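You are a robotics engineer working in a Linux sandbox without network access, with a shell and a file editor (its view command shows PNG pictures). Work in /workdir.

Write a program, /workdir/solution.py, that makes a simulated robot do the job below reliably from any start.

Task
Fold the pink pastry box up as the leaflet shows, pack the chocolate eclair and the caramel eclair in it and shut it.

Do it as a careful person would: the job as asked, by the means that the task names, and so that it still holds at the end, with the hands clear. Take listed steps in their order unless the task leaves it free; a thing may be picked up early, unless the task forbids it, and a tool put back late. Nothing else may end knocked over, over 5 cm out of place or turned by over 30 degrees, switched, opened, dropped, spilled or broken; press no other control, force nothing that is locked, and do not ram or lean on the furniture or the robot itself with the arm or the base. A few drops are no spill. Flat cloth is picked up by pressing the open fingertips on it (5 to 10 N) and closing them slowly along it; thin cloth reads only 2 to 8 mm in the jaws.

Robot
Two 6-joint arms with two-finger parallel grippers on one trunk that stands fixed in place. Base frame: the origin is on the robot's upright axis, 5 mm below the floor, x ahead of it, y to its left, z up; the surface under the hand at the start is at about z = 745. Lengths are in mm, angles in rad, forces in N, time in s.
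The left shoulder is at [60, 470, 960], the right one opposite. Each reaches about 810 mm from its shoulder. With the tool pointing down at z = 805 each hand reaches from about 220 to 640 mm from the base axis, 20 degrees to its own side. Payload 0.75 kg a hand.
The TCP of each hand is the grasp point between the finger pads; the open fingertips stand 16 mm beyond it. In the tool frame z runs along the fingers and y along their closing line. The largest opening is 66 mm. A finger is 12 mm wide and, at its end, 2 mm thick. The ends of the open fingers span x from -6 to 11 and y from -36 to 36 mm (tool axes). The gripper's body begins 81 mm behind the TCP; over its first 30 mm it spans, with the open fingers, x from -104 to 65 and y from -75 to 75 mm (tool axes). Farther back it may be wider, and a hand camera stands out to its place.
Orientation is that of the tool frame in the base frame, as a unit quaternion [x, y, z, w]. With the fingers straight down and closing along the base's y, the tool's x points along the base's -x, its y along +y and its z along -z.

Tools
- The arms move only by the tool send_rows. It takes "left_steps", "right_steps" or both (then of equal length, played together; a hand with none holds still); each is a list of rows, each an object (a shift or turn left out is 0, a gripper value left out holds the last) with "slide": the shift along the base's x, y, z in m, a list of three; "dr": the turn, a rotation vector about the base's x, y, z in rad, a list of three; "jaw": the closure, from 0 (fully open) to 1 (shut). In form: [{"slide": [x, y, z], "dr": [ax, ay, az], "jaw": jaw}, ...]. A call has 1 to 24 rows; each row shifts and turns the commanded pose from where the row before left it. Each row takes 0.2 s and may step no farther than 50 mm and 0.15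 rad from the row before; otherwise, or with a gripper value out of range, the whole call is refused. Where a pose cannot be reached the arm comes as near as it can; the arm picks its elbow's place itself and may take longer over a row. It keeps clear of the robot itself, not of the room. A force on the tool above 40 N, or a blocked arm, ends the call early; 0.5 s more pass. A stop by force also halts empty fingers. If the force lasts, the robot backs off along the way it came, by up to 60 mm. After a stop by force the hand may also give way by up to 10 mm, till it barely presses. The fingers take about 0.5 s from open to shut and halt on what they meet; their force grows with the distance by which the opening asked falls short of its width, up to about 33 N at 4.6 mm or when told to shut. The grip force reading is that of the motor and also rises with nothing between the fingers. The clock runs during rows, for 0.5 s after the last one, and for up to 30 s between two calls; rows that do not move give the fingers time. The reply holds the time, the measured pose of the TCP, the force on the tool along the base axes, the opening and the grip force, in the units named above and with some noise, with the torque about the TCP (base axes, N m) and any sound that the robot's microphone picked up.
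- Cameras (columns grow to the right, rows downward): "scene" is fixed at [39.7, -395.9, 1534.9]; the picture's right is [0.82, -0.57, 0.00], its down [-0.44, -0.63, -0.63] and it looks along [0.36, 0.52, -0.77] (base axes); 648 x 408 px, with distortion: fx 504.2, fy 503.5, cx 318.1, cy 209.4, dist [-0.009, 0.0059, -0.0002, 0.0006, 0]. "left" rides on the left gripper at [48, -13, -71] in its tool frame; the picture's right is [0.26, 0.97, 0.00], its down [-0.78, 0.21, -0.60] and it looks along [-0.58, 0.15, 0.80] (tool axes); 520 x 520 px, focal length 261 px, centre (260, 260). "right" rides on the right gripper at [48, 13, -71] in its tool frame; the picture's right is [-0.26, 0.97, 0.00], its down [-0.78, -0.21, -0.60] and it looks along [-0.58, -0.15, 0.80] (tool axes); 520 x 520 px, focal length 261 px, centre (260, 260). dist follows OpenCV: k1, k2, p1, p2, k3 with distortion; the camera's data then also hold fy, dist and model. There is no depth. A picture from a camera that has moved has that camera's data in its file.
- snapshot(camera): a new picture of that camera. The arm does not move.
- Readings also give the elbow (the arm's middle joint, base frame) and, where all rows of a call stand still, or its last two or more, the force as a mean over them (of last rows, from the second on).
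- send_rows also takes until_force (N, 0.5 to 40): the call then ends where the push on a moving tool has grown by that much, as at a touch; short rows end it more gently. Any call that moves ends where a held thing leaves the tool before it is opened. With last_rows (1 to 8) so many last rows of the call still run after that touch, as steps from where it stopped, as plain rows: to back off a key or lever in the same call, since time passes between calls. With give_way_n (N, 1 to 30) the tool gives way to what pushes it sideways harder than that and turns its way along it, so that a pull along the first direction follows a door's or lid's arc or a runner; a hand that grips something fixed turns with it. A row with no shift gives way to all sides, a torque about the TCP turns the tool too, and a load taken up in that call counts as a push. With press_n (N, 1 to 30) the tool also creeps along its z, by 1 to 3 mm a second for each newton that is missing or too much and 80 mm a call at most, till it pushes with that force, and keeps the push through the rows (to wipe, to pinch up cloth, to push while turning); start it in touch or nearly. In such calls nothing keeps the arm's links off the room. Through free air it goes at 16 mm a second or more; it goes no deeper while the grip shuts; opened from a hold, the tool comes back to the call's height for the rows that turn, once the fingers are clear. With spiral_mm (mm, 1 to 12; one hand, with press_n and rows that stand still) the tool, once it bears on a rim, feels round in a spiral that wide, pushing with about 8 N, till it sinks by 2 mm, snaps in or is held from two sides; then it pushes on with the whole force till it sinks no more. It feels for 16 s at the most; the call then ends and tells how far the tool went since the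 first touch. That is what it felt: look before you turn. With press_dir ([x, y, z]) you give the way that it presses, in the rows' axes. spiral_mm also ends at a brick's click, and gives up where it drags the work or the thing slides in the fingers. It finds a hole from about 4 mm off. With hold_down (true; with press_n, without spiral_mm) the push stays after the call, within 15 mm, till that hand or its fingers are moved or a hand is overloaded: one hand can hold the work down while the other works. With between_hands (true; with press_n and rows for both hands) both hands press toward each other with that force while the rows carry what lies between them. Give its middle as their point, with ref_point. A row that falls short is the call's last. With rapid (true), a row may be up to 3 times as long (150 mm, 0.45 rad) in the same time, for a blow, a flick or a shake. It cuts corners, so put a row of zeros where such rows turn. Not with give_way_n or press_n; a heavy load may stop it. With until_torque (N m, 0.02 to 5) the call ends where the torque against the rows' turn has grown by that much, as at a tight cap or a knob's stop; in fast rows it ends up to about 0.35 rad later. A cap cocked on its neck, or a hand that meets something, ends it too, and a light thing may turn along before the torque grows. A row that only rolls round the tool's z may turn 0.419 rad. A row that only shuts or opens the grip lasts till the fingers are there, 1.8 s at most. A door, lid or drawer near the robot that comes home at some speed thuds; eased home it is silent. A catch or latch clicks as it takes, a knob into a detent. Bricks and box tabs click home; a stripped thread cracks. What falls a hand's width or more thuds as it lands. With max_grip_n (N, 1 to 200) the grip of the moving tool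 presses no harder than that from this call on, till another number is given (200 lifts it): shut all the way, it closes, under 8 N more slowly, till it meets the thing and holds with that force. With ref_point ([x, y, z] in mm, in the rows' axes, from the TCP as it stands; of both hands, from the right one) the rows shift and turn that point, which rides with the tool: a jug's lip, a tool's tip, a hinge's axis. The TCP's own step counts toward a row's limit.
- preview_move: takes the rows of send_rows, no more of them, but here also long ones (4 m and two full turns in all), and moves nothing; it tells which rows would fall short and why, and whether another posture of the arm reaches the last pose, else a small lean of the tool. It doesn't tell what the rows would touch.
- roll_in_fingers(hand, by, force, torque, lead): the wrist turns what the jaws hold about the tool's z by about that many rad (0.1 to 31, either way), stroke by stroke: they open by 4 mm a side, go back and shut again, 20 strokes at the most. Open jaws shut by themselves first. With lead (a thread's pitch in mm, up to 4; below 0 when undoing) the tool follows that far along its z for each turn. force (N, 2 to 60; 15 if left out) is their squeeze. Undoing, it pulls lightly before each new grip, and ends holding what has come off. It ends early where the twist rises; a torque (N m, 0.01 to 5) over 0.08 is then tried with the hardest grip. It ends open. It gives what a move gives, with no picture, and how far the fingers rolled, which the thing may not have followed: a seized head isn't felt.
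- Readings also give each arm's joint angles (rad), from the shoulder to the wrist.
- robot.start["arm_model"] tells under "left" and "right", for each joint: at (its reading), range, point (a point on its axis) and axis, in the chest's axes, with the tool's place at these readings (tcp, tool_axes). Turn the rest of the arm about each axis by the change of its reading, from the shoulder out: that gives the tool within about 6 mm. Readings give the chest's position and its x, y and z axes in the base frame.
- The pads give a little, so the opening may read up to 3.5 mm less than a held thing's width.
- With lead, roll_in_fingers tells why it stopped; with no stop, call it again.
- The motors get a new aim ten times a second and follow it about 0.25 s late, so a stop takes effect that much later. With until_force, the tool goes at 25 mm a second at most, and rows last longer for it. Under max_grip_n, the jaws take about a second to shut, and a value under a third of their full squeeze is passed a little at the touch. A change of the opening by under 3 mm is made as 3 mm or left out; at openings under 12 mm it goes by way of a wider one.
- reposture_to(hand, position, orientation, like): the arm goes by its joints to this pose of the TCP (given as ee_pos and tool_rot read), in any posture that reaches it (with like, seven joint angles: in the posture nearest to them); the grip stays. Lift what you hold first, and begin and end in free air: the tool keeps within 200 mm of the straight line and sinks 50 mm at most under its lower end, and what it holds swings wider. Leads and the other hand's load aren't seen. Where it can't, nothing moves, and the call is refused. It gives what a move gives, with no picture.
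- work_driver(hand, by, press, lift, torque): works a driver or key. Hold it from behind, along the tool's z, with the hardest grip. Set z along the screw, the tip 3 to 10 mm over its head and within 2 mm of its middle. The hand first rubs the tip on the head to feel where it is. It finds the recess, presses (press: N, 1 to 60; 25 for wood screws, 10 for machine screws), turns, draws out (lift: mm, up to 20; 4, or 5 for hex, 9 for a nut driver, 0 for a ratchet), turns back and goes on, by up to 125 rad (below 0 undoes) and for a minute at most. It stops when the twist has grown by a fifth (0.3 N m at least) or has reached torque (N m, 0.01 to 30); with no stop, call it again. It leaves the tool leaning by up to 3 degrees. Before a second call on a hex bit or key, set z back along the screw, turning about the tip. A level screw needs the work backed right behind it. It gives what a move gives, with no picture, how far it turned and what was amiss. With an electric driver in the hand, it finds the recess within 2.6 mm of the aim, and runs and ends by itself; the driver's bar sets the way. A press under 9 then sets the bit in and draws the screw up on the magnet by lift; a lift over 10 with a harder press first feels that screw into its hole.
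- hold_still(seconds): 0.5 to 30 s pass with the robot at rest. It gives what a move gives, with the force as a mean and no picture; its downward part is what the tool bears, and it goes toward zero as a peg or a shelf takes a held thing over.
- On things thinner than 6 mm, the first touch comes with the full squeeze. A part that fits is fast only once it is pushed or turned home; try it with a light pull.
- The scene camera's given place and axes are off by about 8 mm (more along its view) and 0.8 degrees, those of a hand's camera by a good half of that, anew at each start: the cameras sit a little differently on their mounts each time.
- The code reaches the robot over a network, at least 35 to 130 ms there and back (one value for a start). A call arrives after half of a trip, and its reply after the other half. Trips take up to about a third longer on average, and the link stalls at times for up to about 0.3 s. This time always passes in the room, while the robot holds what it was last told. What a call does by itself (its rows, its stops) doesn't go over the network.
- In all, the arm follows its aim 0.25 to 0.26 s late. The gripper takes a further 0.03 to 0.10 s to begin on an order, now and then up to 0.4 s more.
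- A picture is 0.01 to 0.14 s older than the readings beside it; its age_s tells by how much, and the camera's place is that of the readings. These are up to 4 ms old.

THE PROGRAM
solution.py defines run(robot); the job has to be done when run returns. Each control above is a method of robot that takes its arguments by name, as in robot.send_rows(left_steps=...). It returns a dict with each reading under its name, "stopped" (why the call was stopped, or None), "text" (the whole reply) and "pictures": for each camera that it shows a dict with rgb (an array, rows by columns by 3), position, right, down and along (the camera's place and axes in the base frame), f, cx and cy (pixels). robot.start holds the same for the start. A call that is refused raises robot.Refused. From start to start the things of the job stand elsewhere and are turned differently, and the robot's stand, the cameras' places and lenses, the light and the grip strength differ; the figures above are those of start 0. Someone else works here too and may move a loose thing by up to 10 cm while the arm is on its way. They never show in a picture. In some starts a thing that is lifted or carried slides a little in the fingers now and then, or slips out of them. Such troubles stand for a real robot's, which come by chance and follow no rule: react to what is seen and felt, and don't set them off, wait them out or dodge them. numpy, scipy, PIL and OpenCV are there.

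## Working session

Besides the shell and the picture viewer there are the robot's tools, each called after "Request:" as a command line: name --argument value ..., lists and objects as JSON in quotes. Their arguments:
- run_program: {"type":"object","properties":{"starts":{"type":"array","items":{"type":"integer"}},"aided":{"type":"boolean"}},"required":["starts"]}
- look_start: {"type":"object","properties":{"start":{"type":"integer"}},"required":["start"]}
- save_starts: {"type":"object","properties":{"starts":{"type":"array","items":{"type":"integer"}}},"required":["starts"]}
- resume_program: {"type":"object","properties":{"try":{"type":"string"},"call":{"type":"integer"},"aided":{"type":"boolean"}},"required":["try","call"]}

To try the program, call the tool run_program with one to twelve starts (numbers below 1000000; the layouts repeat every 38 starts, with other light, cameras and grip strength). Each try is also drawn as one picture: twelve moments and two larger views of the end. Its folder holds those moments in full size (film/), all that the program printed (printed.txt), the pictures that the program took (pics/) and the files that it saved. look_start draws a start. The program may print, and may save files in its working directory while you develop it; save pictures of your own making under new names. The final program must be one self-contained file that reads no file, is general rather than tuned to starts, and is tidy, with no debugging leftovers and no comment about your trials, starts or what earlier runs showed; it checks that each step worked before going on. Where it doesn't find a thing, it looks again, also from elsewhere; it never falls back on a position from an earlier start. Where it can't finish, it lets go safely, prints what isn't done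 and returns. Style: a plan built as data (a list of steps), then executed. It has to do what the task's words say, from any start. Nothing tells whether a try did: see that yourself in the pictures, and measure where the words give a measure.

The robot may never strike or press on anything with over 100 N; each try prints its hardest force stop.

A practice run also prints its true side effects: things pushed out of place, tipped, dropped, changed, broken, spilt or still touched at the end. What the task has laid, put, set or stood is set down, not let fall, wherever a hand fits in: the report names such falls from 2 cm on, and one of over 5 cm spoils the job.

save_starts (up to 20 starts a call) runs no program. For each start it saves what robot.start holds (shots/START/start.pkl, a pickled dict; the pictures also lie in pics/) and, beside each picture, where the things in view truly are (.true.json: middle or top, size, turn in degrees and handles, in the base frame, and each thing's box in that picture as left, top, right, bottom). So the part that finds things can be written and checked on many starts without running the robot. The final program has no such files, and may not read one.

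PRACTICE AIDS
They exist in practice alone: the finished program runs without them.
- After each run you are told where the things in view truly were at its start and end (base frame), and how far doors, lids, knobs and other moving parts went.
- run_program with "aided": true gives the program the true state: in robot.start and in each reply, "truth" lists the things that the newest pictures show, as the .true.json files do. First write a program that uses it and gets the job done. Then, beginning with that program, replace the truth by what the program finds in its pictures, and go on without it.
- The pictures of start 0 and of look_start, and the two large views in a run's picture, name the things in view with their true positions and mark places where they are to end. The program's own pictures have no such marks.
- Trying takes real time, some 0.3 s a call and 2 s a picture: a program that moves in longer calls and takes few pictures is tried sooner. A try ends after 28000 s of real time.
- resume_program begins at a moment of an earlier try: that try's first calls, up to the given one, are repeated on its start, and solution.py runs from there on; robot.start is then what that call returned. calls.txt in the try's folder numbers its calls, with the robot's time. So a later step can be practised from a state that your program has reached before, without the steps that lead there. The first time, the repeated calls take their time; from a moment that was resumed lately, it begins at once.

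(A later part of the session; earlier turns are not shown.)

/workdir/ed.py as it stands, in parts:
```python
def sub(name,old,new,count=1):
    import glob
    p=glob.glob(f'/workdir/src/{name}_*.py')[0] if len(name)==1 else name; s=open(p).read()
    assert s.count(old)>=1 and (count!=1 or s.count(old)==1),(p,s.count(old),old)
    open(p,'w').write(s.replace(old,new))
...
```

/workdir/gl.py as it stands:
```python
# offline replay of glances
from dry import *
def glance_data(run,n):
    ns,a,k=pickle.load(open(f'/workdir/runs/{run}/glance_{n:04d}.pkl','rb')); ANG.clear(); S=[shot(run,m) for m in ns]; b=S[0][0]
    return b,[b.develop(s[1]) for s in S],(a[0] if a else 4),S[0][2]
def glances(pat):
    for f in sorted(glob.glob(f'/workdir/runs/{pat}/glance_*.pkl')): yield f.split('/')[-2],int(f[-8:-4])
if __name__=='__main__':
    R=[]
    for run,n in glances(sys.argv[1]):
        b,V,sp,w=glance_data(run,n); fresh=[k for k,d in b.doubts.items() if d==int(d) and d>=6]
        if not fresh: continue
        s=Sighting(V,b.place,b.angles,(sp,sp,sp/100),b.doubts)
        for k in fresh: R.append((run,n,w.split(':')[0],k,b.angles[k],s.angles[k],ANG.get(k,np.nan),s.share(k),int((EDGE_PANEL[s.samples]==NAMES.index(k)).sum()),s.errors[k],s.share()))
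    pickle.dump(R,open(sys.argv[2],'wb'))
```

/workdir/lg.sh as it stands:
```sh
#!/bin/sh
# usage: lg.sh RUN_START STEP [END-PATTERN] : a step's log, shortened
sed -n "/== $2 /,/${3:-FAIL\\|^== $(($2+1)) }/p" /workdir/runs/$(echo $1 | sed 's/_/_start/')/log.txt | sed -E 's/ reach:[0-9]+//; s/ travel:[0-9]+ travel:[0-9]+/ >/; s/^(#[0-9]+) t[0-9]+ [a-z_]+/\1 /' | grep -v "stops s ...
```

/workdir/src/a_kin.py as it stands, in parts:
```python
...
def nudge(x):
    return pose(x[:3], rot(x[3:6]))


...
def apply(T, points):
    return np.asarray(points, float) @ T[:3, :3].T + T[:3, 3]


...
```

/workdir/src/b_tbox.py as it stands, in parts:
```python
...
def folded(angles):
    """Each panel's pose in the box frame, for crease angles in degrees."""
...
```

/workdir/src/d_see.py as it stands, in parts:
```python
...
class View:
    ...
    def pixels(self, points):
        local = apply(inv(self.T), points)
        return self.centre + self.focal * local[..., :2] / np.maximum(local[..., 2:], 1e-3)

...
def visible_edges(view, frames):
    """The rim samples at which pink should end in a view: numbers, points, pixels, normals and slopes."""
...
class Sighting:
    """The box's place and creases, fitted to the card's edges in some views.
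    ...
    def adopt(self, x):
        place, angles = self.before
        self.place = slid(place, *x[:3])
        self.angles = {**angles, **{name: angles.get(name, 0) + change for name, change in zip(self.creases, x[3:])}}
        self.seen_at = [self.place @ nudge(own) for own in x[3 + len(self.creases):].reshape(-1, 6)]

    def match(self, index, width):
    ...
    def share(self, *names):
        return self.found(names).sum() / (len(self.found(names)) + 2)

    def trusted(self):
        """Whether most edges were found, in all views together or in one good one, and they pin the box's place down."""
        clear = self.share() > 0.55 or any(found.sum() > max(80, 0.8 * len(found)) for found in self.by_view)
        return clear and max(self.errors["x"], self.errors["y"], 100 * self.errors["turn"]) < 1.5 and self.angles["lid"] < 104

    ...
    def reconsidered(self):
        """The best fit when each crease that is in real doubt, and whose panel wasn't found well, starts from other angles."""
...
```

```bash
cd /workdir && for s in 121 132 135 137 138 139 140 143 145 151; do echo "== $s"; grep -E "look#|FAIL" runs/065_start$s/out.txt | tail -9 | cut -c1-190; done
```

```text
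== 121
look#640 recover:48 find_box_again:190 look:185 6s BAD err[-4 1]0 lt=90/84 li=90/95 rt=90/80 ri=90/99 rw=72/101
look#645 recover:48 find_box_again:190 look:185 11s BAD err[-4 1]0 lt=90/84 li=90/95 rt=90/80 ri=90/99 rw=72/101
look#650 recover:48 find_box_again:190 look:185 6s BAD err[-4 1]0 lt=90/84 li=90/95 rt=90/80 ri=90/99 rw=72/101
look#656 recover:48 find_box_again:190 look:185 4s BAD err[-4 1]0 lt=90/84 li=90/95 rt=90/80 ri=90/99 rw=72/101
look#663 recover:48 find_box_again:190 look:185 6s sh0.74 n170 moved[1 -0]0 err[-3 0]1 lt=90/84 li=90/95 rt=90/80 ri=90/99 rw=72/101
look#672 press_lid:404 look:185 9s BAD err[-3 0]1 lt=90/84 li=90/95 rt=90/80 ri=90/99 rw=72/101
look#676 press_lid:404 look:185 11s BAD err[-2 0]1 lt=90/84 li=90/95 rt=90/80 ri=90/99 rw=72/101
look#681 press_lid:404 look:185 12s BAD err[-2 0]1 lt=90/84 li=90/95 rt=90/80 ri=90/99 rw=72/101
FAIL Failure('the box does not look as it should') ['press_lid:404', 'look:188']
== 132
look#674 recover:48 find_box_again:190 look:185 4s BAD err[-2 0]1 lt=90/83 li=90/96 rt=90/80 ri=90/99
look#679 recover:48 find_box_again:190 look:185 3s BAD err[-2 0]1 lt=90/83 li=90/96 rt=90/80 ri=90/99
look#684 recover:48 find_box_again:190 look:185 4s BAD err[-2 0]1 lt=90/83 li=90/96 rt=90/80 ri=90/99
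look#689 recover:48 find_box_again:190 look:185 7s BAD err[-2 0]1 lt=90/83 li=90/96 rt=90/80 ri=90/99
look#695 recover:48 find_box_again:190 look:185 3s BAD err[-2 0]1 lt=90/83 li=90/96 rt=90/80 ri=90/99
look#702 recover:48 find_box_again:190 look:185 9s sh0.76 n227 moved[-1 1]0 err[-3 1]1 lt=90/83 li=90/96 rt=90/80 ri=90/99 rw=72/101
look#711 press_lid:404 look:185 2s BAD err[-3 1]1 lt=90/83 li=90/96 rt=90/80 ri=90/99 rw=72/101
look#715 press_lid:404 look:185 3s BAD err[-2 1]1 lt=90/83 li=90/96 rt=90/80 ri=90/99 rw=72/101
look#720 press_lid:404 look:185 2s sh0.89 n211 moved[-0 -0]-0 err[-2 1]1 lid=97/92 lt=90/83 li=90/96 rt=90/80 ri=90/99 rw=74/101
== 135
look#545 recover:48 find_box_again:190 look:185 13s BAD err[-5 4]0 rt=90/83 ri=90/96
look#550 recover:48 find_box_again:190 look:185 4s BAD err[-5 4]0 rt=90/83 ri=90/96
look#555 recover:48 find_box_again:190 look:185 5s BAD err[-5 4]0 rt=90/83 ri=90/96
look#560 recover:48 find_box_again:190 look:185 4s BAD err[-5 4]0 rt=90/83 ri=90/96
look#566 recover:48 find_box_again:190 look:185 4s BAD err[-5 4]0 rt=90/83 ri=90/96
look#573 recover:48 find_box_again:190 look:185 4s sh0.77 n199 moved[-2 0]1 err[-7 4]1 rt=90/83 ri=90/96 rw=72/101
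look#582 press_lid:404 look:185 3s BAD err[-7 4]1 rt=90/83 ri=90/96 rw=72/101
look#586 press_lid:404 look:185 4s BAD err[-6 3]1 rt=90/83 ri=90/96 rw=72/101
look#591 press_lid:404 look:185 4s sh0.85 n278 moved[-0 1]-0 err[-6 4]0 lid=102/92 rt=90/83 ri=90/96 rw=72/101
== 137
look#553 recover:48 9s BAD err[-4 1]0 lid=102/91 lt=90/82 li=90/98 rt=90/84 ri=90/95
look#561 recover:48 find_box_again:186 4s BAD err[-4 1]0 lid=102/91 lt=90/82 li=90/98 rt=90/84 ri=90/95
look#568 recover:48 find_box_again:190 look:185 6s BAD err[-4 1]0 lid=102/91 lt=90/82 li=90/98 rt=90/84 ri=90/95
look#573 recover:48 find_box_again:190 look:185 4s BAD err[-4 1]0 lid=102/91 lt=90/82 li=90/98 rt=90/84 ri=90/95
look#578 recover:48 find_box_again:190 look:185 5s BAD err[-4 1]0 lid=102/91 lt=90/82 li=90/98 rt=90/84 ri=90/95
look#583 recover:48 find_box_again:190 look:185 4s BAD err[-4 1]0 lid=102/91 lt=90/82 li=90/98 rt=90/84 ri=90/95
look#589 recover:48 find_box_again:190 look:185 4s BAD err[-4 1]0 lid=102/91 lt=90/82 li=90/98 rt=90/84 ri=90/95
look#596 recover:48 find_box_again:190 look:185 4s BAD err[-4 1]0 lid=102/91 lt=90/82 li=90/98 rt=90/84 ri=90/95
FAIL Failure('the lid crease stands at 102 degrees') ['swing_lid:392', 'require:13']
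== 138
look#557 recover:48 6s BAD err[1 2]0 lid=103/91 lw=108/103
look#565 recover:48 find_box_again:186 5s BAD err[1 2]0 lid=103/91 lw=108/103
look#572 recover:48 find_box_again:190 look:185 5s BAD err[1 2]0 lid=103/91 lw=108/103
look#577 recover:48 find_box_again:190 look:185 7s BAD err[1 2]0 lid=103/91 lw=108/103
look#582 recover:48 find_box_again:190 look:185 5s BAD err[1 2]0 lid=103/91 lw=108/103
look#587 recover:48 find_box_again:190 look:185 4s BAD err[1 2]0 lid=103/91 lw=108/103
look#593 recover:48 find_box_again:190 look:185 5s BAD err[1 2]0 lid=103/91 lw=108/103
look#600 recover:48 find_box_again:190 look:185 5s BAD err[1 2]0 lid=103/91 lw=108/103
FAIL Failure('the lid crease stands at 103 degrees') ['swing_lid:392', 'require:13']
== 139
look#536 fold_wing:321 present_lid:317 look:185 0s sh0.83 n292 moved[7 2]1 err[2 2]-0
look#547 fold_wing:323 twist:307 look:185 0s sh0.84 n289 moved[2 -0]1 err[2 2]-0
look#562 fold_flap:329 present_lid:317 look:185 0s sh0.84 n314 moved[1 -1]1 err[2 3]-1
look#573 fold_flap:330 twist:307 look:185 0s sh0.82 n340 moved[-1 2]-1 err[3 4]-1
look#582 swing_lid:376 hand_over_lid:355 1s sh0.82 n324 moved[2 4]1 err[3 4]0
look#599 swing_lid:391 look:179 4s sh0.75 n180 moved[1 0]1 err[2 1]-0 lid=85/91
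look#610 press_lid:404 look:185 2s BAD err[2 1]-0
look#614 press_lid:404 look:185 5s BAD err[3 1]-0
look#619 press_lid:404 look:185 5s sh0.82 n298 moved[-0 0]0 err[3 2]0 lid=100/92
== 140
look#567 recover:48 9s BAD err[-0 -4]0 lid=103/91 lt=90/81 li=90/98 rt=90/82 ri=90/98
look#575 recover:48 find_box_again:186 6s BAD err[-0 -4]0 lid=103/91 lt=90/81 li=90/98 rt=90/82 ri=90/98
look#582 recover:48 find_box_again:190 look:185 5s BAD err[-0 -4]0 lid=103/91 lt=90/81 li=90/98 rt=90/82 ri=90/98
look#587 recover:48 find_box_again:190 look:185 3s BAD err[-0 -4]0 lid=103/91 lt=90/81 li=90/98 rt=90/82 ri=90/98
look#592 recover:48 find_box_again:190 look:185 5s BAD err[-0 -4]0 lid=103/91 lt=90/81 li=90/98 rt=90/82 ri=90/98
look#597 recover:48 find_box_again:190 look:185 3s BAD err[-0 -4]0 lid=103/91 lt=90/81 li=90/98 rt=90/82 ri=90/98
look#603 recover:48 find_box_again:190 look:185 3s BAD err[-0 -4]0 lid=103/91 lt=90/81 li=90/98 rt=90/82 ri=90/98
look#610 recover:48 find_box_again:190 look:185 4s sh0.77 n163 moved[-1 -0]1 err[-1 -5]1 lid=104/91 lt=90/81 li=90/98 rt=90/82 ri=90/98
FAIL Failure('the lid crease stands at 104 degrees') ['swing_lid:392', 'require:13']
== 143
look#555 recover:48 find_box_again:186 5s BAD err[3 -2]-0 rt=90/82 ri=90/97
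look#562 recover:48 find_box_again:190 look:185 6s BAD err[3 -2]-0 rt=90/82 ri=90/97
look#567 recover:48 find_box_again:190 look:185 4s BAD err[3 -2]-0 rt=90/82 ri=90/97
look#572 recover:48 find_box_again:190 look:185 6s BAD err[3 -2]-0 rt=90/82 ri=90/97
look#577 recover:48 find_box_again:190 look:185 4s BAD err[3 -2]-0 rt=90/82 ri=90/97
look#583 recover:48 find_box_again:190 look:185 4s BAD err[3 -2]-0 rt=90/82 ri=90/97
look#590 recover:48 find_box_again:190 look:185 4s BAD err[3 -2]-0 rt=90/82 ri=90/97
look#599 press_lid:404 look:185 4s sh0.79 n325 moved[-1 1]0 err[2 -1]0 lid=104/92 rt=90/82 ri=90/97
look#609 return_tray:115 clear_way:131 look:185 1s sh0.74 n392 moved[6 0]0 err[-22 -1]0 lw=90/103 rt=90/82 ri=90/97 rw=90/101
== 145
look#443 fold_wing:323 twist:307 look:185 0s sh0.85 n287 moved[0 -0]0 err[1 -4]1 lt=90/84 li=90/95 rt=90/86
look#457 fold_wing:321 present_lid:317 look:185 0s sh0.85 n261 moved[8 1]1 err[0 -4]-0 lt=90/84 li=90/95 rt=90/86
look#468 fold_wing:323 twist:307 look:185 0s sh0.82 n259 moved[1 -0]0 err[0 -5]0 lt=90/84 li=90/95 rt=90/86
look#483 fold_flap:329 present_lid:317 look:185 0s sh0.84 n272 moved[2 -2]2 err[0 -4]1 lt=90/84 li=90/95 rt=90/86
look#494 fold_flap:330 twist:307 look:185 0s sh0.87 n294 moved[-1 2]0 err[0 -5]-0 lt=90/84 li=90/95 rt=90/86
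look#503 swing_lid:376 hand_over_lid:355 0s sh0.82 n260 moved[3 3]0 err[2 -5]0 lt=90/84 li=90/95 rt=90/86
look#518 swing_lid:391 look:179 2s sh0.84 n186 moved[1 -2]1 err[1 -5]0 lid=85/91 lt=90/84 li=90/95 rt=90/86
look#528 press_lid:404 look:185 2s sh0.78 n267 moved[1 1]0 err[2 -4]0 lid=103/92 lt=90/84 li=90/95 rt=90/86
look#539 return_tray:115 clear_way:131 look:185 1s sh0.72 n376 moved[3 -0]0 err[-85 -5]1 lt=90/84 li=90/95 lw=90/103 rt=90/86 rw=90/101
== 151
look#426 fold_wing:321 present_lid:317 look:185 0s sh0.78 n292 moved[-1 1]-0 err[-1 -5]0 lt=90/81 li=90/98 rt=90/85 ri=90/94
look#437 fold_wing:323 twist:307 look:185 0s sh0.76 n298 moved[1 0]1 err[-1 -5]-0 lt=90/81 li=90/98 rt=90/85 ri=90/94
look#451 fold_wing:321 present_lid:317 look:185 0s sh0.90 n282 moved[6 1]1 err[-0 -5]0 lt=90/81 li=90/98 rt=90/85 ri=90/94
look#462 fold_wing:323 twist:307 look:185 0s sh0.91 n286 moved[1 -0]1 err[-1 -5]0 lt=90/81 li=90/98 rt=90/85 ri=90/94
look#477 fold_flap:329 present_lid:317 look:185 0s sh0.86 n293 moved[2 -3]1 err[0 -5]-0 lt=90/81 li=90/98 rt=90/85 ri=90/94
look#490 fold_flap:330 twist:307 look:185 0s sh0.91 n319 moved[-1 3]0 err[0 -5]0 lt=90/81 li=90/98 rt=90/85 ri=90/94
look#499 swing_lid:376 hand_over_lid:355 2s sh0.84 n299 moved[2 3]0 err[1 -5]0 lt=90/81 li=90/98 rt=90/85 ri=90/94
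look#514 swing_lid:391 look:179 2s sh0.82 n191 moved[1 -3]1 err[-0 -6]0 lid=86/91 lt=90/81 li=90/98 rt=90/85 ri=90/94
look#524 press_lid:404 look:185 2s sh0.84 n285 moved[1 1]0 err[1 -5]0 lid=98/92 lt=90/81 li=90/98 rt=90/85 ri=90/94
```

```bash
cd /workdir && cat dry.py; cat gl2.py | head -40; ls runs/065_start137/glance_* | tail -32 | tr '\n' ' '; grep -E "look#" runs/065_start137/out.txt | grep -E "swing_lid" | cut -c1-190
```

```text
import os; os.environ['OPENBLAS_NUM_THREADS']='1'
from ideal import *
def load(run,step,ideal=True):
    b=restore(pickle.load(open(f'/workdir/runs/{run}/step_{step:02d}.pkl','rb')))
    if ideal: b.__class__=Ideal; g=b.rig; g.__class__=IRig; g.quick=False; g.low=vec(99,99,99); g.jump=0; g.warn={}
    return b
def shot(run,n):
    s,st,w=pickle.load(open(f'/workdir/runs/{run}/shot_{n:04d}.pkl','rb')); return restore(st),unpack_shot(s),w
def shots(run): return sorted(int(f[-8:-4]) for f in glob.glob(f'/workdir/runs/{run}/shot_*.pkl'))
def boxclear(h,T,gap,angles,skip=()):
    P=hand_parts(h,T,gap); out={(n,i):distance_to([p],apply(F,PANELS[n].points)).min()-1.5 for n,F in folded(angles).items() if n not in skip for i,p in enumerate(P)}
    n=min(out,key=out.get); return round(float(out[n]),1),SH[n[0]],n[1]
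pl=lambda T:fmt(f'{T[:2,3].round()}{np.degrees(yaw_of(T)):.0f}')
from gl import *
R=[]
for run,n in glances(sys.argv[1]):
    b,V,sp,w=glance_data(run,n); fresh=[k for k,d in b.doubts.items() if d>=8]
    if not fresh: continue
    t=time.process_time(); s=Sighting(V,b.place,b.angles,(sp,sp,sp/100),b.doubts); r=s.reconsidered(); t=time.process_time()-t
    bad=lambda s:{SH[k]:f'{s.angles[k]:.0f}/{ANG[k]:.0f}' for k in b.doubts if k in ANG and abs(s.angles[k]-ANG[k])>13}
    if bad(s) or bad(r) or r is not s: pr(run[4:],n,w.split(':')[0],round(s.merit()),bad(s),'->',round(r.merit()),round(r.share(),2),bad(r),round(t)); sys.stdout.flush()
    R.append(t)
pr('time',len(R),np.mean(R).round(1),np.max(R).round(1))
runs/065_start137/glance_0301.pkl runs/065_start137/glance_0333.pkl runs/065_start137/glance_0341.pkl runs/065_start137/glance_0351.pkl runs/065_start137/glance_0361.pkl runs/065_start137/glance_0374.pkl runs/065_start137/glance_0384.pkl runs/065_start137/glance_0401.pkl runs/065_start137/glance_0409.pkl runs/065_start137/glance_0420.pkl runs/065_start137/glance_0434.pkl runs/065_start137/glance_0445.pkl runs/065_start137/glance_0460.pkl runs/065_start137/glance_0473.pkl runs/065_start137/glance_0482.pkl runs/065_start137/glance_0497.pkl runs/065_start137/glance_0504.pkl runs/065_start137/glance_0511.pkl runs/065_start137/glance_0518.pkl runs/065_start137/glance_0523.pkl runs/065_start137/glance_0528.pkl runs/065_start137/glance_0533.pkl runs/065_start137/glance_0539.pkl runs/065_start137/glance_0546.pkl runs/065_start137/glance_0553.pkl runs/065_start137/glance_0561.pkl runs/065_start137/glance_0568.pkl runs/065_start137/glance_0573.pkl runs/065_start137/glance_0578.pkl runs/065_start137/glance_0583.pkl runs/065_start137/glance_0589.pkl runs/065_start137/glance_0596.pkl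 look#482 swing_lid:376 hand_over_lid:355 3s sh0.70 n156 moved[3 4]0 err[-3 1]1 lt=90/82 li=90/98 rt=90/84 ri=90/95
look#497 swing_lid:391 look:179 6s sh0.75 n141 moved[1 -0]-0 err[-4 1]0 lid=102/91 lt=90/82 li=90/98 rt=90/84 ri=90/95
```

```bash
cd /workdir && cat src/b_tbox.py; cat hook.py
```

```text
# ---------------------------------------------------------------- the box
# Box frame: the origin is under the floor's middle, x runs to the right, y toward the lid and z up.

CARD = 3.0


class Panel:
    """A convex piece of the blank, given as it lies flat, and the crease that joins it to its parent."""

    def __init__(self, parent, crease, outline):
        self.parent = parent
        self.outline = np.array(outline, float)
        self.pivot = vec(*crease, CARD / 2)
        self.axis = np.cross(unit((*crease, 0)), (0, 0, 1)) if parent else None
        self.solid = Solid(np.vstack([np.c_[self.outline, np.full(len(outline), z)] for z in (0, CARD)]))
        low, high = self.outline.min(0), self.outline.max(0)
        grid = block(np.arange(low[0] + 4, high[0], 9), np.arange(low[1] + 4, high[1], 9), (CARD / 2,))
        rim = np.vstack([np.linspace(a, b, 2 + int(np.linalg.norm(a - b) / 5)) for a, b in zip(self.outline, np.roll(self.outline, 1, 0))])
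        self.points = np.vstack([grid[self.solid.distance(grid) < 0], np.c_[rim, np.full(len(rim), CARD / 2)]])


def mirrored(half):
    return half + [(-x, y) for x, y in reversed(half)]


PANELS = {
    "floor": Panel(None, (0, 0), mirrored([(83.2, -51.5), (83.2, 51.5)])),
    "front": Panel("floor", (0, -51.5), mirrored([(80, -106.5), (80, -51.5)])),
    "back": Panel("floor", (0, 51.5), mirrored([(80, 51.5), (80, 106.5)])),
    "lid": Panel("back", (0, 106.5), mirrored([(71.9, 106.5), (71.9, 206.1)])),
    "flap": Panel("lid", (0, 206.1), mirrored([(67.3, 206.1), (67.2, 233.7), (65.4, 241.4), (60.8, 248), (54.5, 252.4), (46.5, 254.5)])),
}
PANELS.update({
    f"{hand} {name}": Panel(parent.format(hand), vec(-SIDE[hand] * crease, 0), np.array(outline) * (-SIDE[hand], 1))
    for hand in HANDS for name, parent, crease, outline in (
        ("front ear", "front", 80, [(80, -104.5), (102, -103.1), (127.3, -88.7), (127.3, -58.9), (122.4, -54.6), (80, -55)]),
        ("back ear", "back", 80, [(80, 55), (122.4, 54.6), (127.3, 58.9), (127.3, 88.7), (102, 103.1), (80, 104.5)]),
        ("outer", "floor", 83.2, [(83.2, -53), (138.3, -53), (138.3, 53), (83.2, 53)]),
        ("top", "{} outer", 138.3, [(138.3, -49), (145.1, -48.7), (145.1, 48.7), (138.3, 49)]),
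        ("inner", "{} top", 145.1, [(145.1, -48.7), (198.1, -46), (198.1, 46), (145.1, 48.7)]),
        ("wing", "lid", 71.9, [(71.9, 108.8), (83.6, 112.1), (94.1, 119), (106.5, 132.7), (117.8, 151.3), (117.7, 183.4), (71.9, 199.5)]))})


def folded(angles):
    """Each panel's pose in the box frame, for crease angles in degrees."""
    frames = {"floor": np.eye(4)}
    for name, panel in PANELS.items():
        if panel.parent:
            R = rot(panel.axis * np.radians(angles.get(name, 0)))
            frames[name] = frames[panel.parent] @ pose(panel.pivot - R @ panel.pivot, R)
    return frames


def box_points(place, angles):
    return np.vstack([apply(place @ T, PANELS[name].points) for name, T in folded(angles).items()])
import traceback
def fmt(*a): return ' '.join(' '.join(map(str,a)).split()).replace('. ',' ').replace('.]',']').replace('[ ','[').replace(' ]',']')
def pr(*a): print(fmt(*a))
SH={n:{'front':'F','back':'B','lid':'lid','flap':'flap'}.get(n) or ''.join(w[0] for w in n.split()) for n in NAMES}
ANG={}; THINGS={}; SEEN={}; D=type('D',(),dict(log=None,b=None,calls=0,n=0,shots=[]))
def absorb(r):
    for t in r.get('truth') or []:
        THINGS[t['name']]=t
        if 'now' in t: ANG[t['name'][16:].replace(' wall top',' top').replace(' wall','').replace('lid wing','wing').replace('tuck ','')]=t['now']
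def true_place(z):
    t=THINGS.get('pink pastry box'); return t and (pose([*t['centre'][:2],z],rot_z(deg(t['yaw']))),t['tilt'])
def log(*a):
    if D.log: print(fmt(*a),file=D.log)
def both(*a): pr(*a); log(*a)
def where(skip=('go','together','trace','swing','play','note','shift','run','attempt','dev_run','call','<lambda>','where','grip','wait','glance','wrapped')):
    return ' '.join(f'{f.name}:{f.lineno}' for f in traceback.extract_stack() if '/src/' in f.filename and f.name not in skip)
def pack_shot(s): return s[0],{**s[1],'rgb':cv2.imencode('.png',np.ascontiguousarray(s[1]['rgb']),[cv2.IMWRITE_PNG_COMPRESSION,1])[1]},s[2]
def unpack_shot(s): return s[0],{**s[1],'rgb':cv2.imdecode(s[1]['rgb'],1)},s[2]
def state(b,light=False):
    v={k:x for k,x in vars(b).items() if k not in('robot','rig','sighting')+(('shots','table','surveys') if light else ())}
    if 'shots' in v: v['shots']=[pack_shot(s) for s in v['shots']] if not b.table else []
    g={k:x for k,x in vars(b.rig).items() if k not in('robot','arms','loads')}; g['reply']={k:x for k,x in g['reply'].items() if k!='pictures'}
    return v,{h:dict(vars(a)) for h,a in b.rig.arms.items()},g,dict(ANG),dict(THINGS)
def restore(st,robot=None):
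    b=Packer(type('R',(),{'start':pickle.load(open('/workdir/shots/0/start.pkl','rb'))})); vars(b).update(st[0]); b.robot=b.rig.robot=robot
    b.shots=[unpack_shot(s) if s[1]['rgb'].ndim<3 else s for s in b.shots]
    for h in HANDS: vars(b.rig.arms[h]).update(st[1][h])
    if isinstance(b.packed,set): b.packed=dict.fromkeys(b.packed,25)
    if len(st)>2: vars(b.rig).update(st[2]); ANG.update(st[3]); THINGS.update(st[4])
    return b
class Proxy:
    def __init__(s,r): s.r=r; s.start=r.start; s.Refused=r.Refused; absorb(r.start)
    def __getattr__(s,n):
        def call(**k):
            r=getattr(s.r,n)(**k); D.calls+=1; absorb(r); return r
        return call
_note=Rig.note
def note(g,r):
    _note(g,r)
    if not D.log: return
    B=D.b.place; o=f"#{D.calls} t{r['time_s']:.0f} {where()} |"
    for h in HANDS:
        p=(inv(B)@g.tip(h))[:3,3]; e=p-(inv(B)@g.goal(h))[:3,3]; v=np.r_[g.tip(h)[:3,3],g.gap(h),g.force[h]]
        if np.abs(v-SEEN.get(h,0)).max()>1: SEEN[h]=v; o+=f" {h[0]}{p.round()} e{e.round(1)} F{(B[:3,:3].T@r[h+'_ft_force']).round(0)} g{g.gap(h):.1f}"
    t=true_place(B[2,3])
    if t:
        v=np.r_[t[0][:2,3],np.degrees(yaw_of(t[0])),t[1]]
        if np.abs(v-SEEN.get('box',0)).max()>1.5: SEEN['box']=v; o+=f" box{v.round()} d{(inv(B)@t[0])[:2,3].round()}"
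    for k,v in ANG.items():
        if abs(v-SEEN.get(k,0))>2: SEEN[k]=v; o+=f' {SH[k]}={v:.0f}'
    log(o)
    for k,v in r.items():
        if v and not k.startswith(('left_','right_','chest','stopped in')) and 'allow a turn' not in k and k not in('stops so far','text','time_s','truth','pictures','arm_model'): both(f'  #{D.calls}',where(),k,':',v)
Rig.note=note
_shoot=Bench.shoot
def shoot(b,c):
    s=_shoot(b,c)
    if D.log: pickle.dump((pack_shot(s),state(b,True),where()),open(f'shot_{D.calls:04d}.pkl','wb')); D.shots.append(D.calls)
    return s
Bench.shoot=shoot
_glance=Bench.glance
def glance(b,*a,**k):
    if not D.log: return _glance(b,*a,**k)
    D.shots=[]; before=b.place; t0=time.process_time(); ok=_glance(b,*a,**k); s=b.sighting; t=true_place(b.height)
    pickle.dump((D.shots,a,k),open(f'glance_{D.calls:04d}.pkl','wb'))
    o=f'  look#{D.calls} {where()} {time.process_time()-t0:.0f}s '
    pl=lambda T:f'{T[:2,3].round()}{np.degrees(yaw_of(T)):.0f}'
    if ok: o+=f"sh{s.share():.2f} n{s.matched.sum()} moved{pl(inv(before)@b.place)}"
    else: o+='BAD'
    if t: o+=' err'+pl(inv(t[0])@b.place)
    o+=''.join(f" {SH[n]}={v:.0f}/{ANG.get(n,np.nan):.0f}" for n,v in b.angles.items() if abs(v-ANG.get(n,v))>4)
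    both(o); return ok
Bench.glance=glance
_play=Rig.play
def play(g,paths):
    if not any(s in where() for s in getattr(D,'slow',())): return _play(g,paths)
    n=max(map(len,paths.values()))
    for i in range(0,n,D.chunk):
        _play(g,{h:p[i:i+D.chunk] for h,p in paths.items()})
        for c in D.cams: D.b.shoot(c)
Rig.play=play
def dev_run(robot,until=99,skip=(),tries=1,slow=(),chunk=2,cams=(),pre=''):
    D.slow,D.chunk,D.cams=slow,chunk,cams
    sys.stdout=open('out.txt','w',buffering=1); D.log=open('log.txt','w',buffering=1); robot=Proxy(robot); first=0
    mark=lambda r:[r['time_s'],*r['left_ee_pos'],*r['right_ee_pos']]
    if robot.start['time_s']>0:
        c=[(np.abs(vec(*json.load(open(f))[1:])-mark(robot.start)).sum(),f) for f in sorted(glob.glob('/workdir/runs/*/step_*.json'))]; f=min(c)[1]
        first=int(f[-7:-5]); D.calls=json.load(open(f))[0]; b=restore(pickle.load(open(f[:-4]+'pkl','rb')),robot); pr('resumed',min(c))
    else: b=Packer(robot)
    D.b=b; exec(pre)
    for i,step in enumerate(PLAN):
        if i<first or i in skip: continue
        if i>first:
            r=robot.hold_still(seconds=.5); json.dump([D.calls,*mark(r)],open(f'step_{i:02d}.json','w')); pickle.dump(state(b),open(f'step_{i:02d}.pkl','wb'))
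        both(f"== {i} {step.name} call {D.calls} t{b.rig.reply['time_s']:.0f} at {b.place[:2,3].round()}{np.degrees(yaw_of(b.place)):.0f}")
        if i>until: return b
        for k in range(tries):
            try: step.action(b,*step.arguments); break
            except Exception as e:
                both('FAIL',repr(e),[f'{f.name}:{f.lineno}' for f in traceback.extract_tb(e.__traceback__)][1:])
                if k==tries-1 or not isinstance(e,(Failure,robot.Refused)):
                    for c in('scene',*HANDS): b.shoot(c)
                    return
                both('  recovery',recover(b))
    both('DONE',f"t{b.rig.reply['time_s']:.0f}",*(f'{SH[k]}={v:.0f}' for k,v in ANG.items())); return b
```

```bash
cd /workdir && cat > ov.py <<'EOF'
# overlay of a glance: python ov.py RUN N [true]
from gl import *
def overlay(s,V,out='v/a.png',crop=True):
    ims=[]
    for i,v in enumerate(V):
        frames=s.seen_at[i]@np.array(list(folded(s.angles).values()))
        k,pts,pix,nor,sl=visible_edges(v,frames); J,m,noise,_=s.match(i,0); ok=np.abs(m)<3*noise
        im=cv2.resize(np.clip(v.rgb,0,255).astype(np.uint8),None,fx=2,fy=2,interpolation=cv2.INTER_CUBIC)
        for p,o in zip(pix,ok): cv2.circle(im,tuple(int(x) for x in p*2+.5),2,(0,255,0) if o else (0,0,255),-1)
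        c=v.pixels(apply(s.place,vec((0,0,50))))*2; c=np.ravel(c); H,W=im.shape[:2]; x=int(np.clip(c[0]-300,0,W-600)); y=int(np.clip(c[1]-300,0,H-600))
        ims.append(im[y:y+600,x:x+600])
    return np.hstack(ims)
if __name__=='__main__':
    R=[]
    for n in sys.argv[2].split(','):
        b,V,sp,w=glance_data(sys.argv[1].replace('_','_start'),int(n))
        s=Sighting(V,b.place,b.angles,(sp,sp,sp/100),b.doubts); r=s.reconsidered()
        for q in (s,r): pr(n,round(q.share(),2),[(int(f.sum()),len(f)) for f in q.by_view],{k:round(q.angles[k]) for k in b.doubts},{k:round(v,3) for k,v in q.errors.items()},q.trusted())
        pr({k:(round(b.angles[k]),round(d)) for k,d in b.doubts.items()})
        R.append(overlay(s,V))
    cv2.imwrite('v/a.png',np.vstack(R)[...,::-1])
EOF
python ov.py 065_139 599,610
```

```text
599 0.69 [(54, 88), (44, 48), (83, 126)] {'left wing': 105, 'lid': 85, 'right wing': 102, 'flap': 95} {'x': np.float64(0.496), 'y': np.float64(0.589), 'turn': np.float64(0.004), 'left wing': np.float64(4.266), 'lid': np.float64(0.464), 'right wing': np.float64(5.68), 'flap': np.float64(2.001)} True
599 0.69 [(54, 88), (44, 48), (83, 126)] {'left wing': 105, 'lid': 85, 'right wing': 102, 'flap': 95} {'x': np.float64(0.496), 'y': np.float64(0.589), 'turn': np.float64(0.004), 'left wing': np.float64(4.266), 'lid': np.float64(0.464), 'right wing': np.float64(5.68), 'flap': np.float64(2.001)} True
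{'left wing': (105, 4), 'lid': (86, 10), 'right wing': (102, 6), 'flap': (92, 10)}
610 0.87 [(82, 106), (125, 135), (147, 163)] {'left wing': 105, 'lid': 105, 'right wing': 102, 'flap': 90} {'x': np.float64(0.477), 'y': np.float64(0.568), 'turn': np.float64(0.003), 'left wing': np.float64(5.848), 'lid': np.float64(5.744), 'right wing': np.float64(6.947), 'flap': np.float64(10.0)} False
610 0.87 [(82, 106), (125, 135), (147, 163)] {'left wing': 105, 'lid': 105, 'right wing': 102, 'flap': 90} {'x': np.float64(0.477), 'y': np.float64(0.568), 'turn': np.float64(0.003), 'left wing': np.float64(5.848), 'lid': np.float64(5.744), 'right wing': np.float64(6.947), 'flap': np.float64(10.0)} False
{'left wing': (105, 6), 'lid': (90, 10), 'right wing': (102, 7), 'flap': (90, 10)}
```

View /workdir/v/a.png

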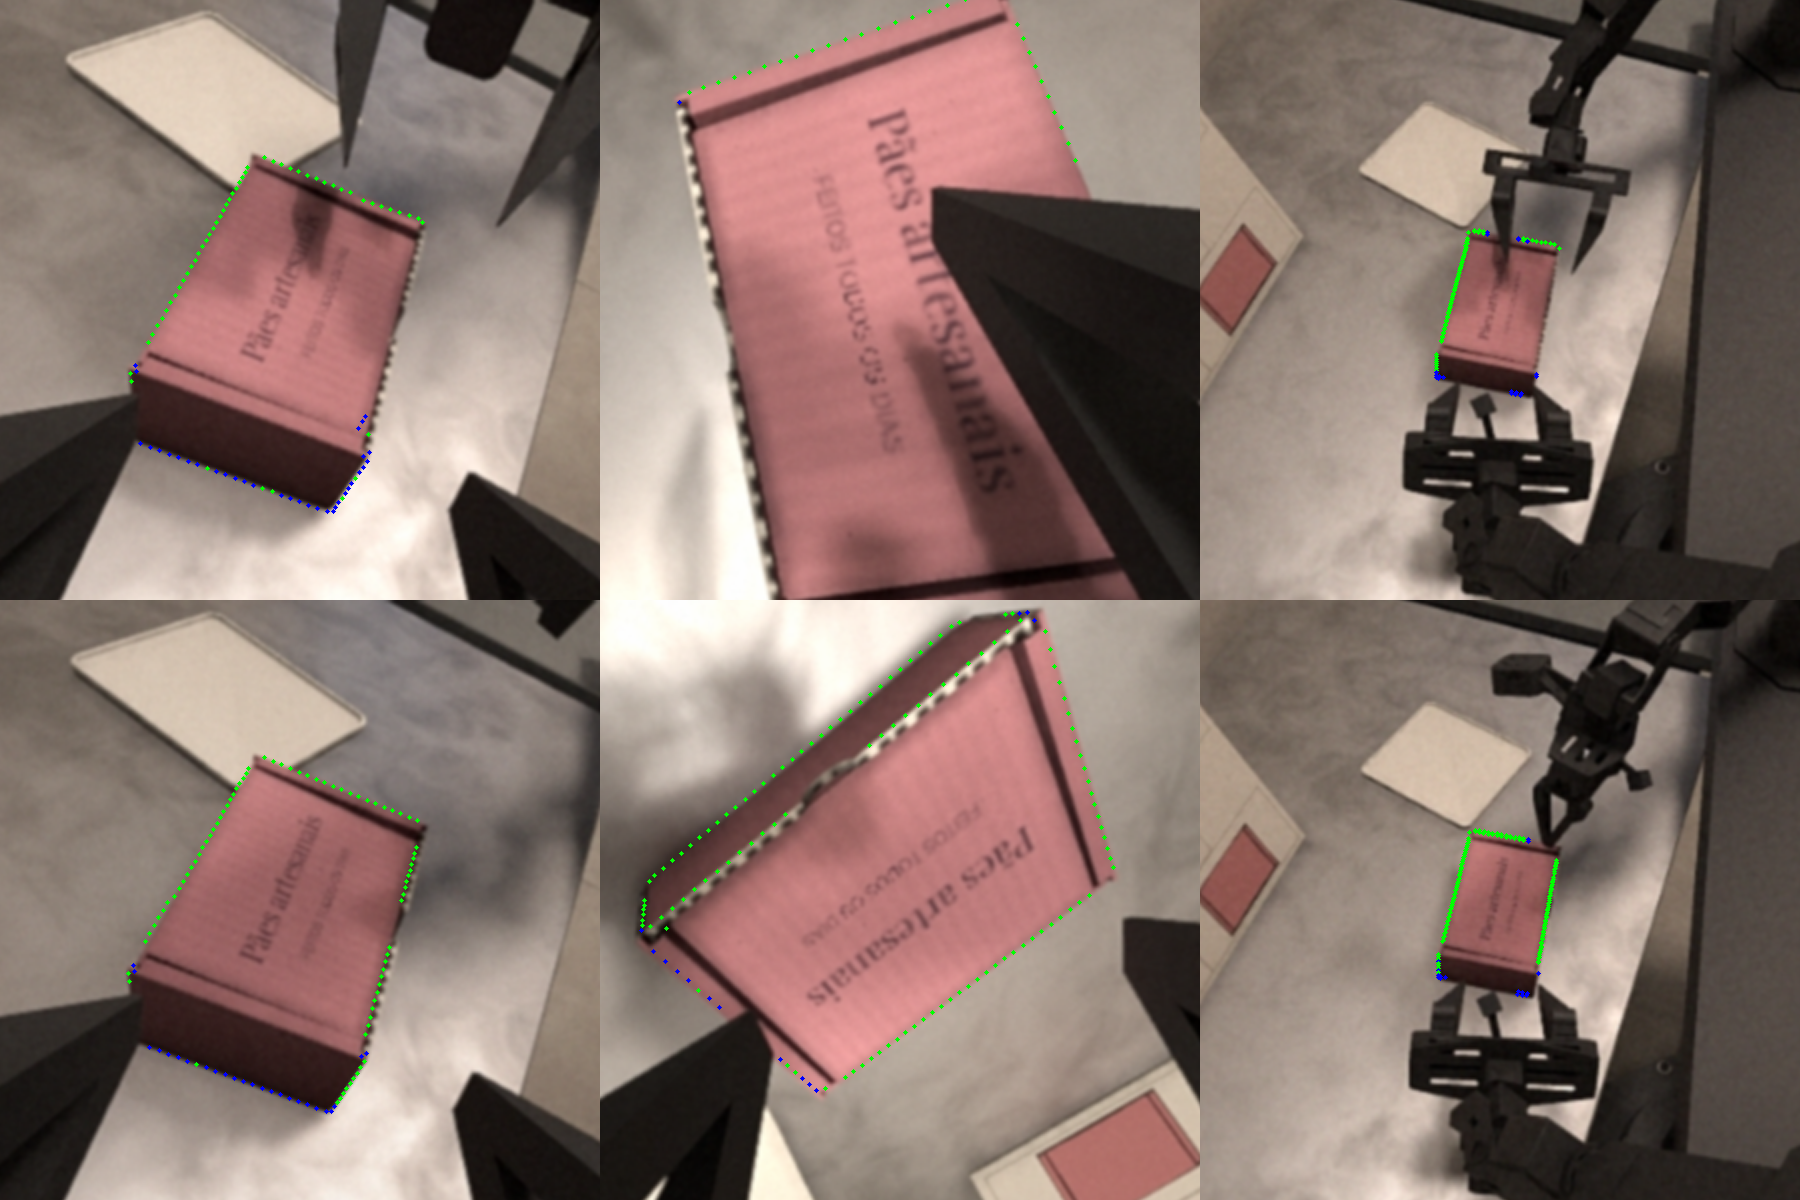

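```bash
cd /workdir && cat ed.py; python - <<'EOF'
from ed import *
sub('d','''        self.seen_at = [self.place @ nudge(own)''','''        self.angles["lid"] = min(self.angles.get("lid", 0), LID_SHUT)
        self.seen_at = [self.place @ nudge(own)''')
sub('d',''' < 1.5 and self.angles["lid"] < 104''',''' < 1.5''')
EOF
sed -i 's/^CARD = 3.0$/CARD = 3.0\nLID_SHUT = 92/' src/b_tbox.py
grep -E "look#" runs/064_start132/out.txt | grep -E "swing_lid|recover|press" | cut -c1-150 | head -8; cat runs/065_start148/out.txt | cut -c1-200 | head -30; ./lg.sh 065_148 3 | cut -c1-220 | head -40
```

```text
def sub(name,old,new,count=1):
    import glob
    p=glob.glob(f'/workdir/src/{name}_*.py')[0] if len(name)==1 else name; s=open(p).read()
    assert s.count(old)>=1 and (count!=1 or s.count(old)==1),(p,s.count(old),old)
    open(p,'w').write(s.replace(old,new))
def redef(name,fn,new):
    "replaces a whole function or method"
    import glob,ast
    p=glob.glob(f'/workdir/src/{name}_*.py')[0]; s=open(p).read(); L=s.split('\n')
    n=[x for x in ast.walk(ast.parse(s)) if isinstance(x,ast.FunctionDef) and x.name==fn]; assert len(n)==1,(fn,len(n))
    L[n[0].lineno-1:n[0].end_lineno+(0 if new else 1)]=new.strip('\n').split('\n') if new else []; open(p,'w').write('\n'.join(L))
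look#512 swing_lid:354 bend_flap_in:349 1s sh0.88 n184 moved[2 2]-1 err[-2 1]1 lt=90/81 li=90/98 rt=90/86
look#523 swing_lid:364 look:178 0s sh0.84 n163 moved[4 -5]-1 err[-2 -0]0 lt=90/81 li=90/98 rt=90/86
look#534 recover:46 look:178 2s sh0.78 n262 moved[-0 1]0 err[-3 2]1 lt=90/81 li=90/98 rt=90/86
look#539 swing_lid:354 bend_flap_in:349 3s sh0.82 n189 moved[0 11]2 err[-3 2]1 lt=90/81 li=90/98 rt=90/86
look#550 swing_lid:364 look:178 4s BAD err[-4 -22]-1 lid=86/57 flap=92/50 lt=90/81 li=90/98 rt=90/86
look#555 swing_lid:364 look:184 5s sh0.75 n363 moved[-1 25]2 err[-4 3]1 lid=122/49 flap=92/50 lt=90/81 li=90/98 rt=90/86
look#566 recover:46 look:178 4s sh0.77 n269 moved[1 -1]-0 err[-3 2]1 lid=125/49 flap=92/50 lt=90/81 li=90/98 rt=90/86
== 0 find the flat box call 0 t0 at [400 80]0
== 1 calibrate the arms on it call 8 t6 at [359 116]-133
== 2 find the tray and the free part of the table call 40 t67 at [362 125]-132
== 3 make room between the arms call 52 t90 at [362 125]-132
FAIL Failure('the right hand has no hold of the tray (opening 0.0)') ['make_room:110', 'move_tray:105', 'slide_tray:85', 'check_grip:83']
look#64 recover:48 0s sh0.98 n403 moved[-0 -0]-0 err[-4 1]1
look#71 recover:48 find_box_again:186 0s sh0.98 n567 moved[0 0]-0 err[-3 1]1
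recovery None
FAIL Failure('the right hand has no hold of the tray (opening 0.0)') ['make_room:110', 'move_tray:105', 'slide_tray:85', 'check_grip:83']
look#83 recover:48 0s sh0.97 n406 moved[-0 -0]0 err[-3 1]1
look#90 recover:48 find_box_again:186 0s sh0.98 n570 moved[0 1]-0 err[-3 2]1
recovery None
FAIL Failure('the right hand has no hold of the tray (opening 0.0)') ['make_room:110', 'move_tray:105', 'slide_tray:85', 'check_grip:83']
== 3 make room between the arms call 52 t90 at [362 125]-132
#53 :109 look_at_tray:193 peer:73 > | r[199 276 209] e[-0.7 -0 0.6] F[7 -2 -2] g66.0
#55 :110 move_tray:105 slide_tray:83 > | r[187 388 50] e[2.5 2.5 -0.3] F[5 -3 2] g26.0
#56 :110 move_tray:105 slide_tray:84 | r[186 387 7] e[1.8 1.5 2.2] F[4 -4 2] g0.0
#57 :110 move_tray:105 slide_tray:85 check_grip:81 |
FAIL Failure('the right hand has no hold of the tray (opening 0.0)') ['make_room:110', 'move_tray:105', 'slide_tray:85', 'check_grip:83']
```

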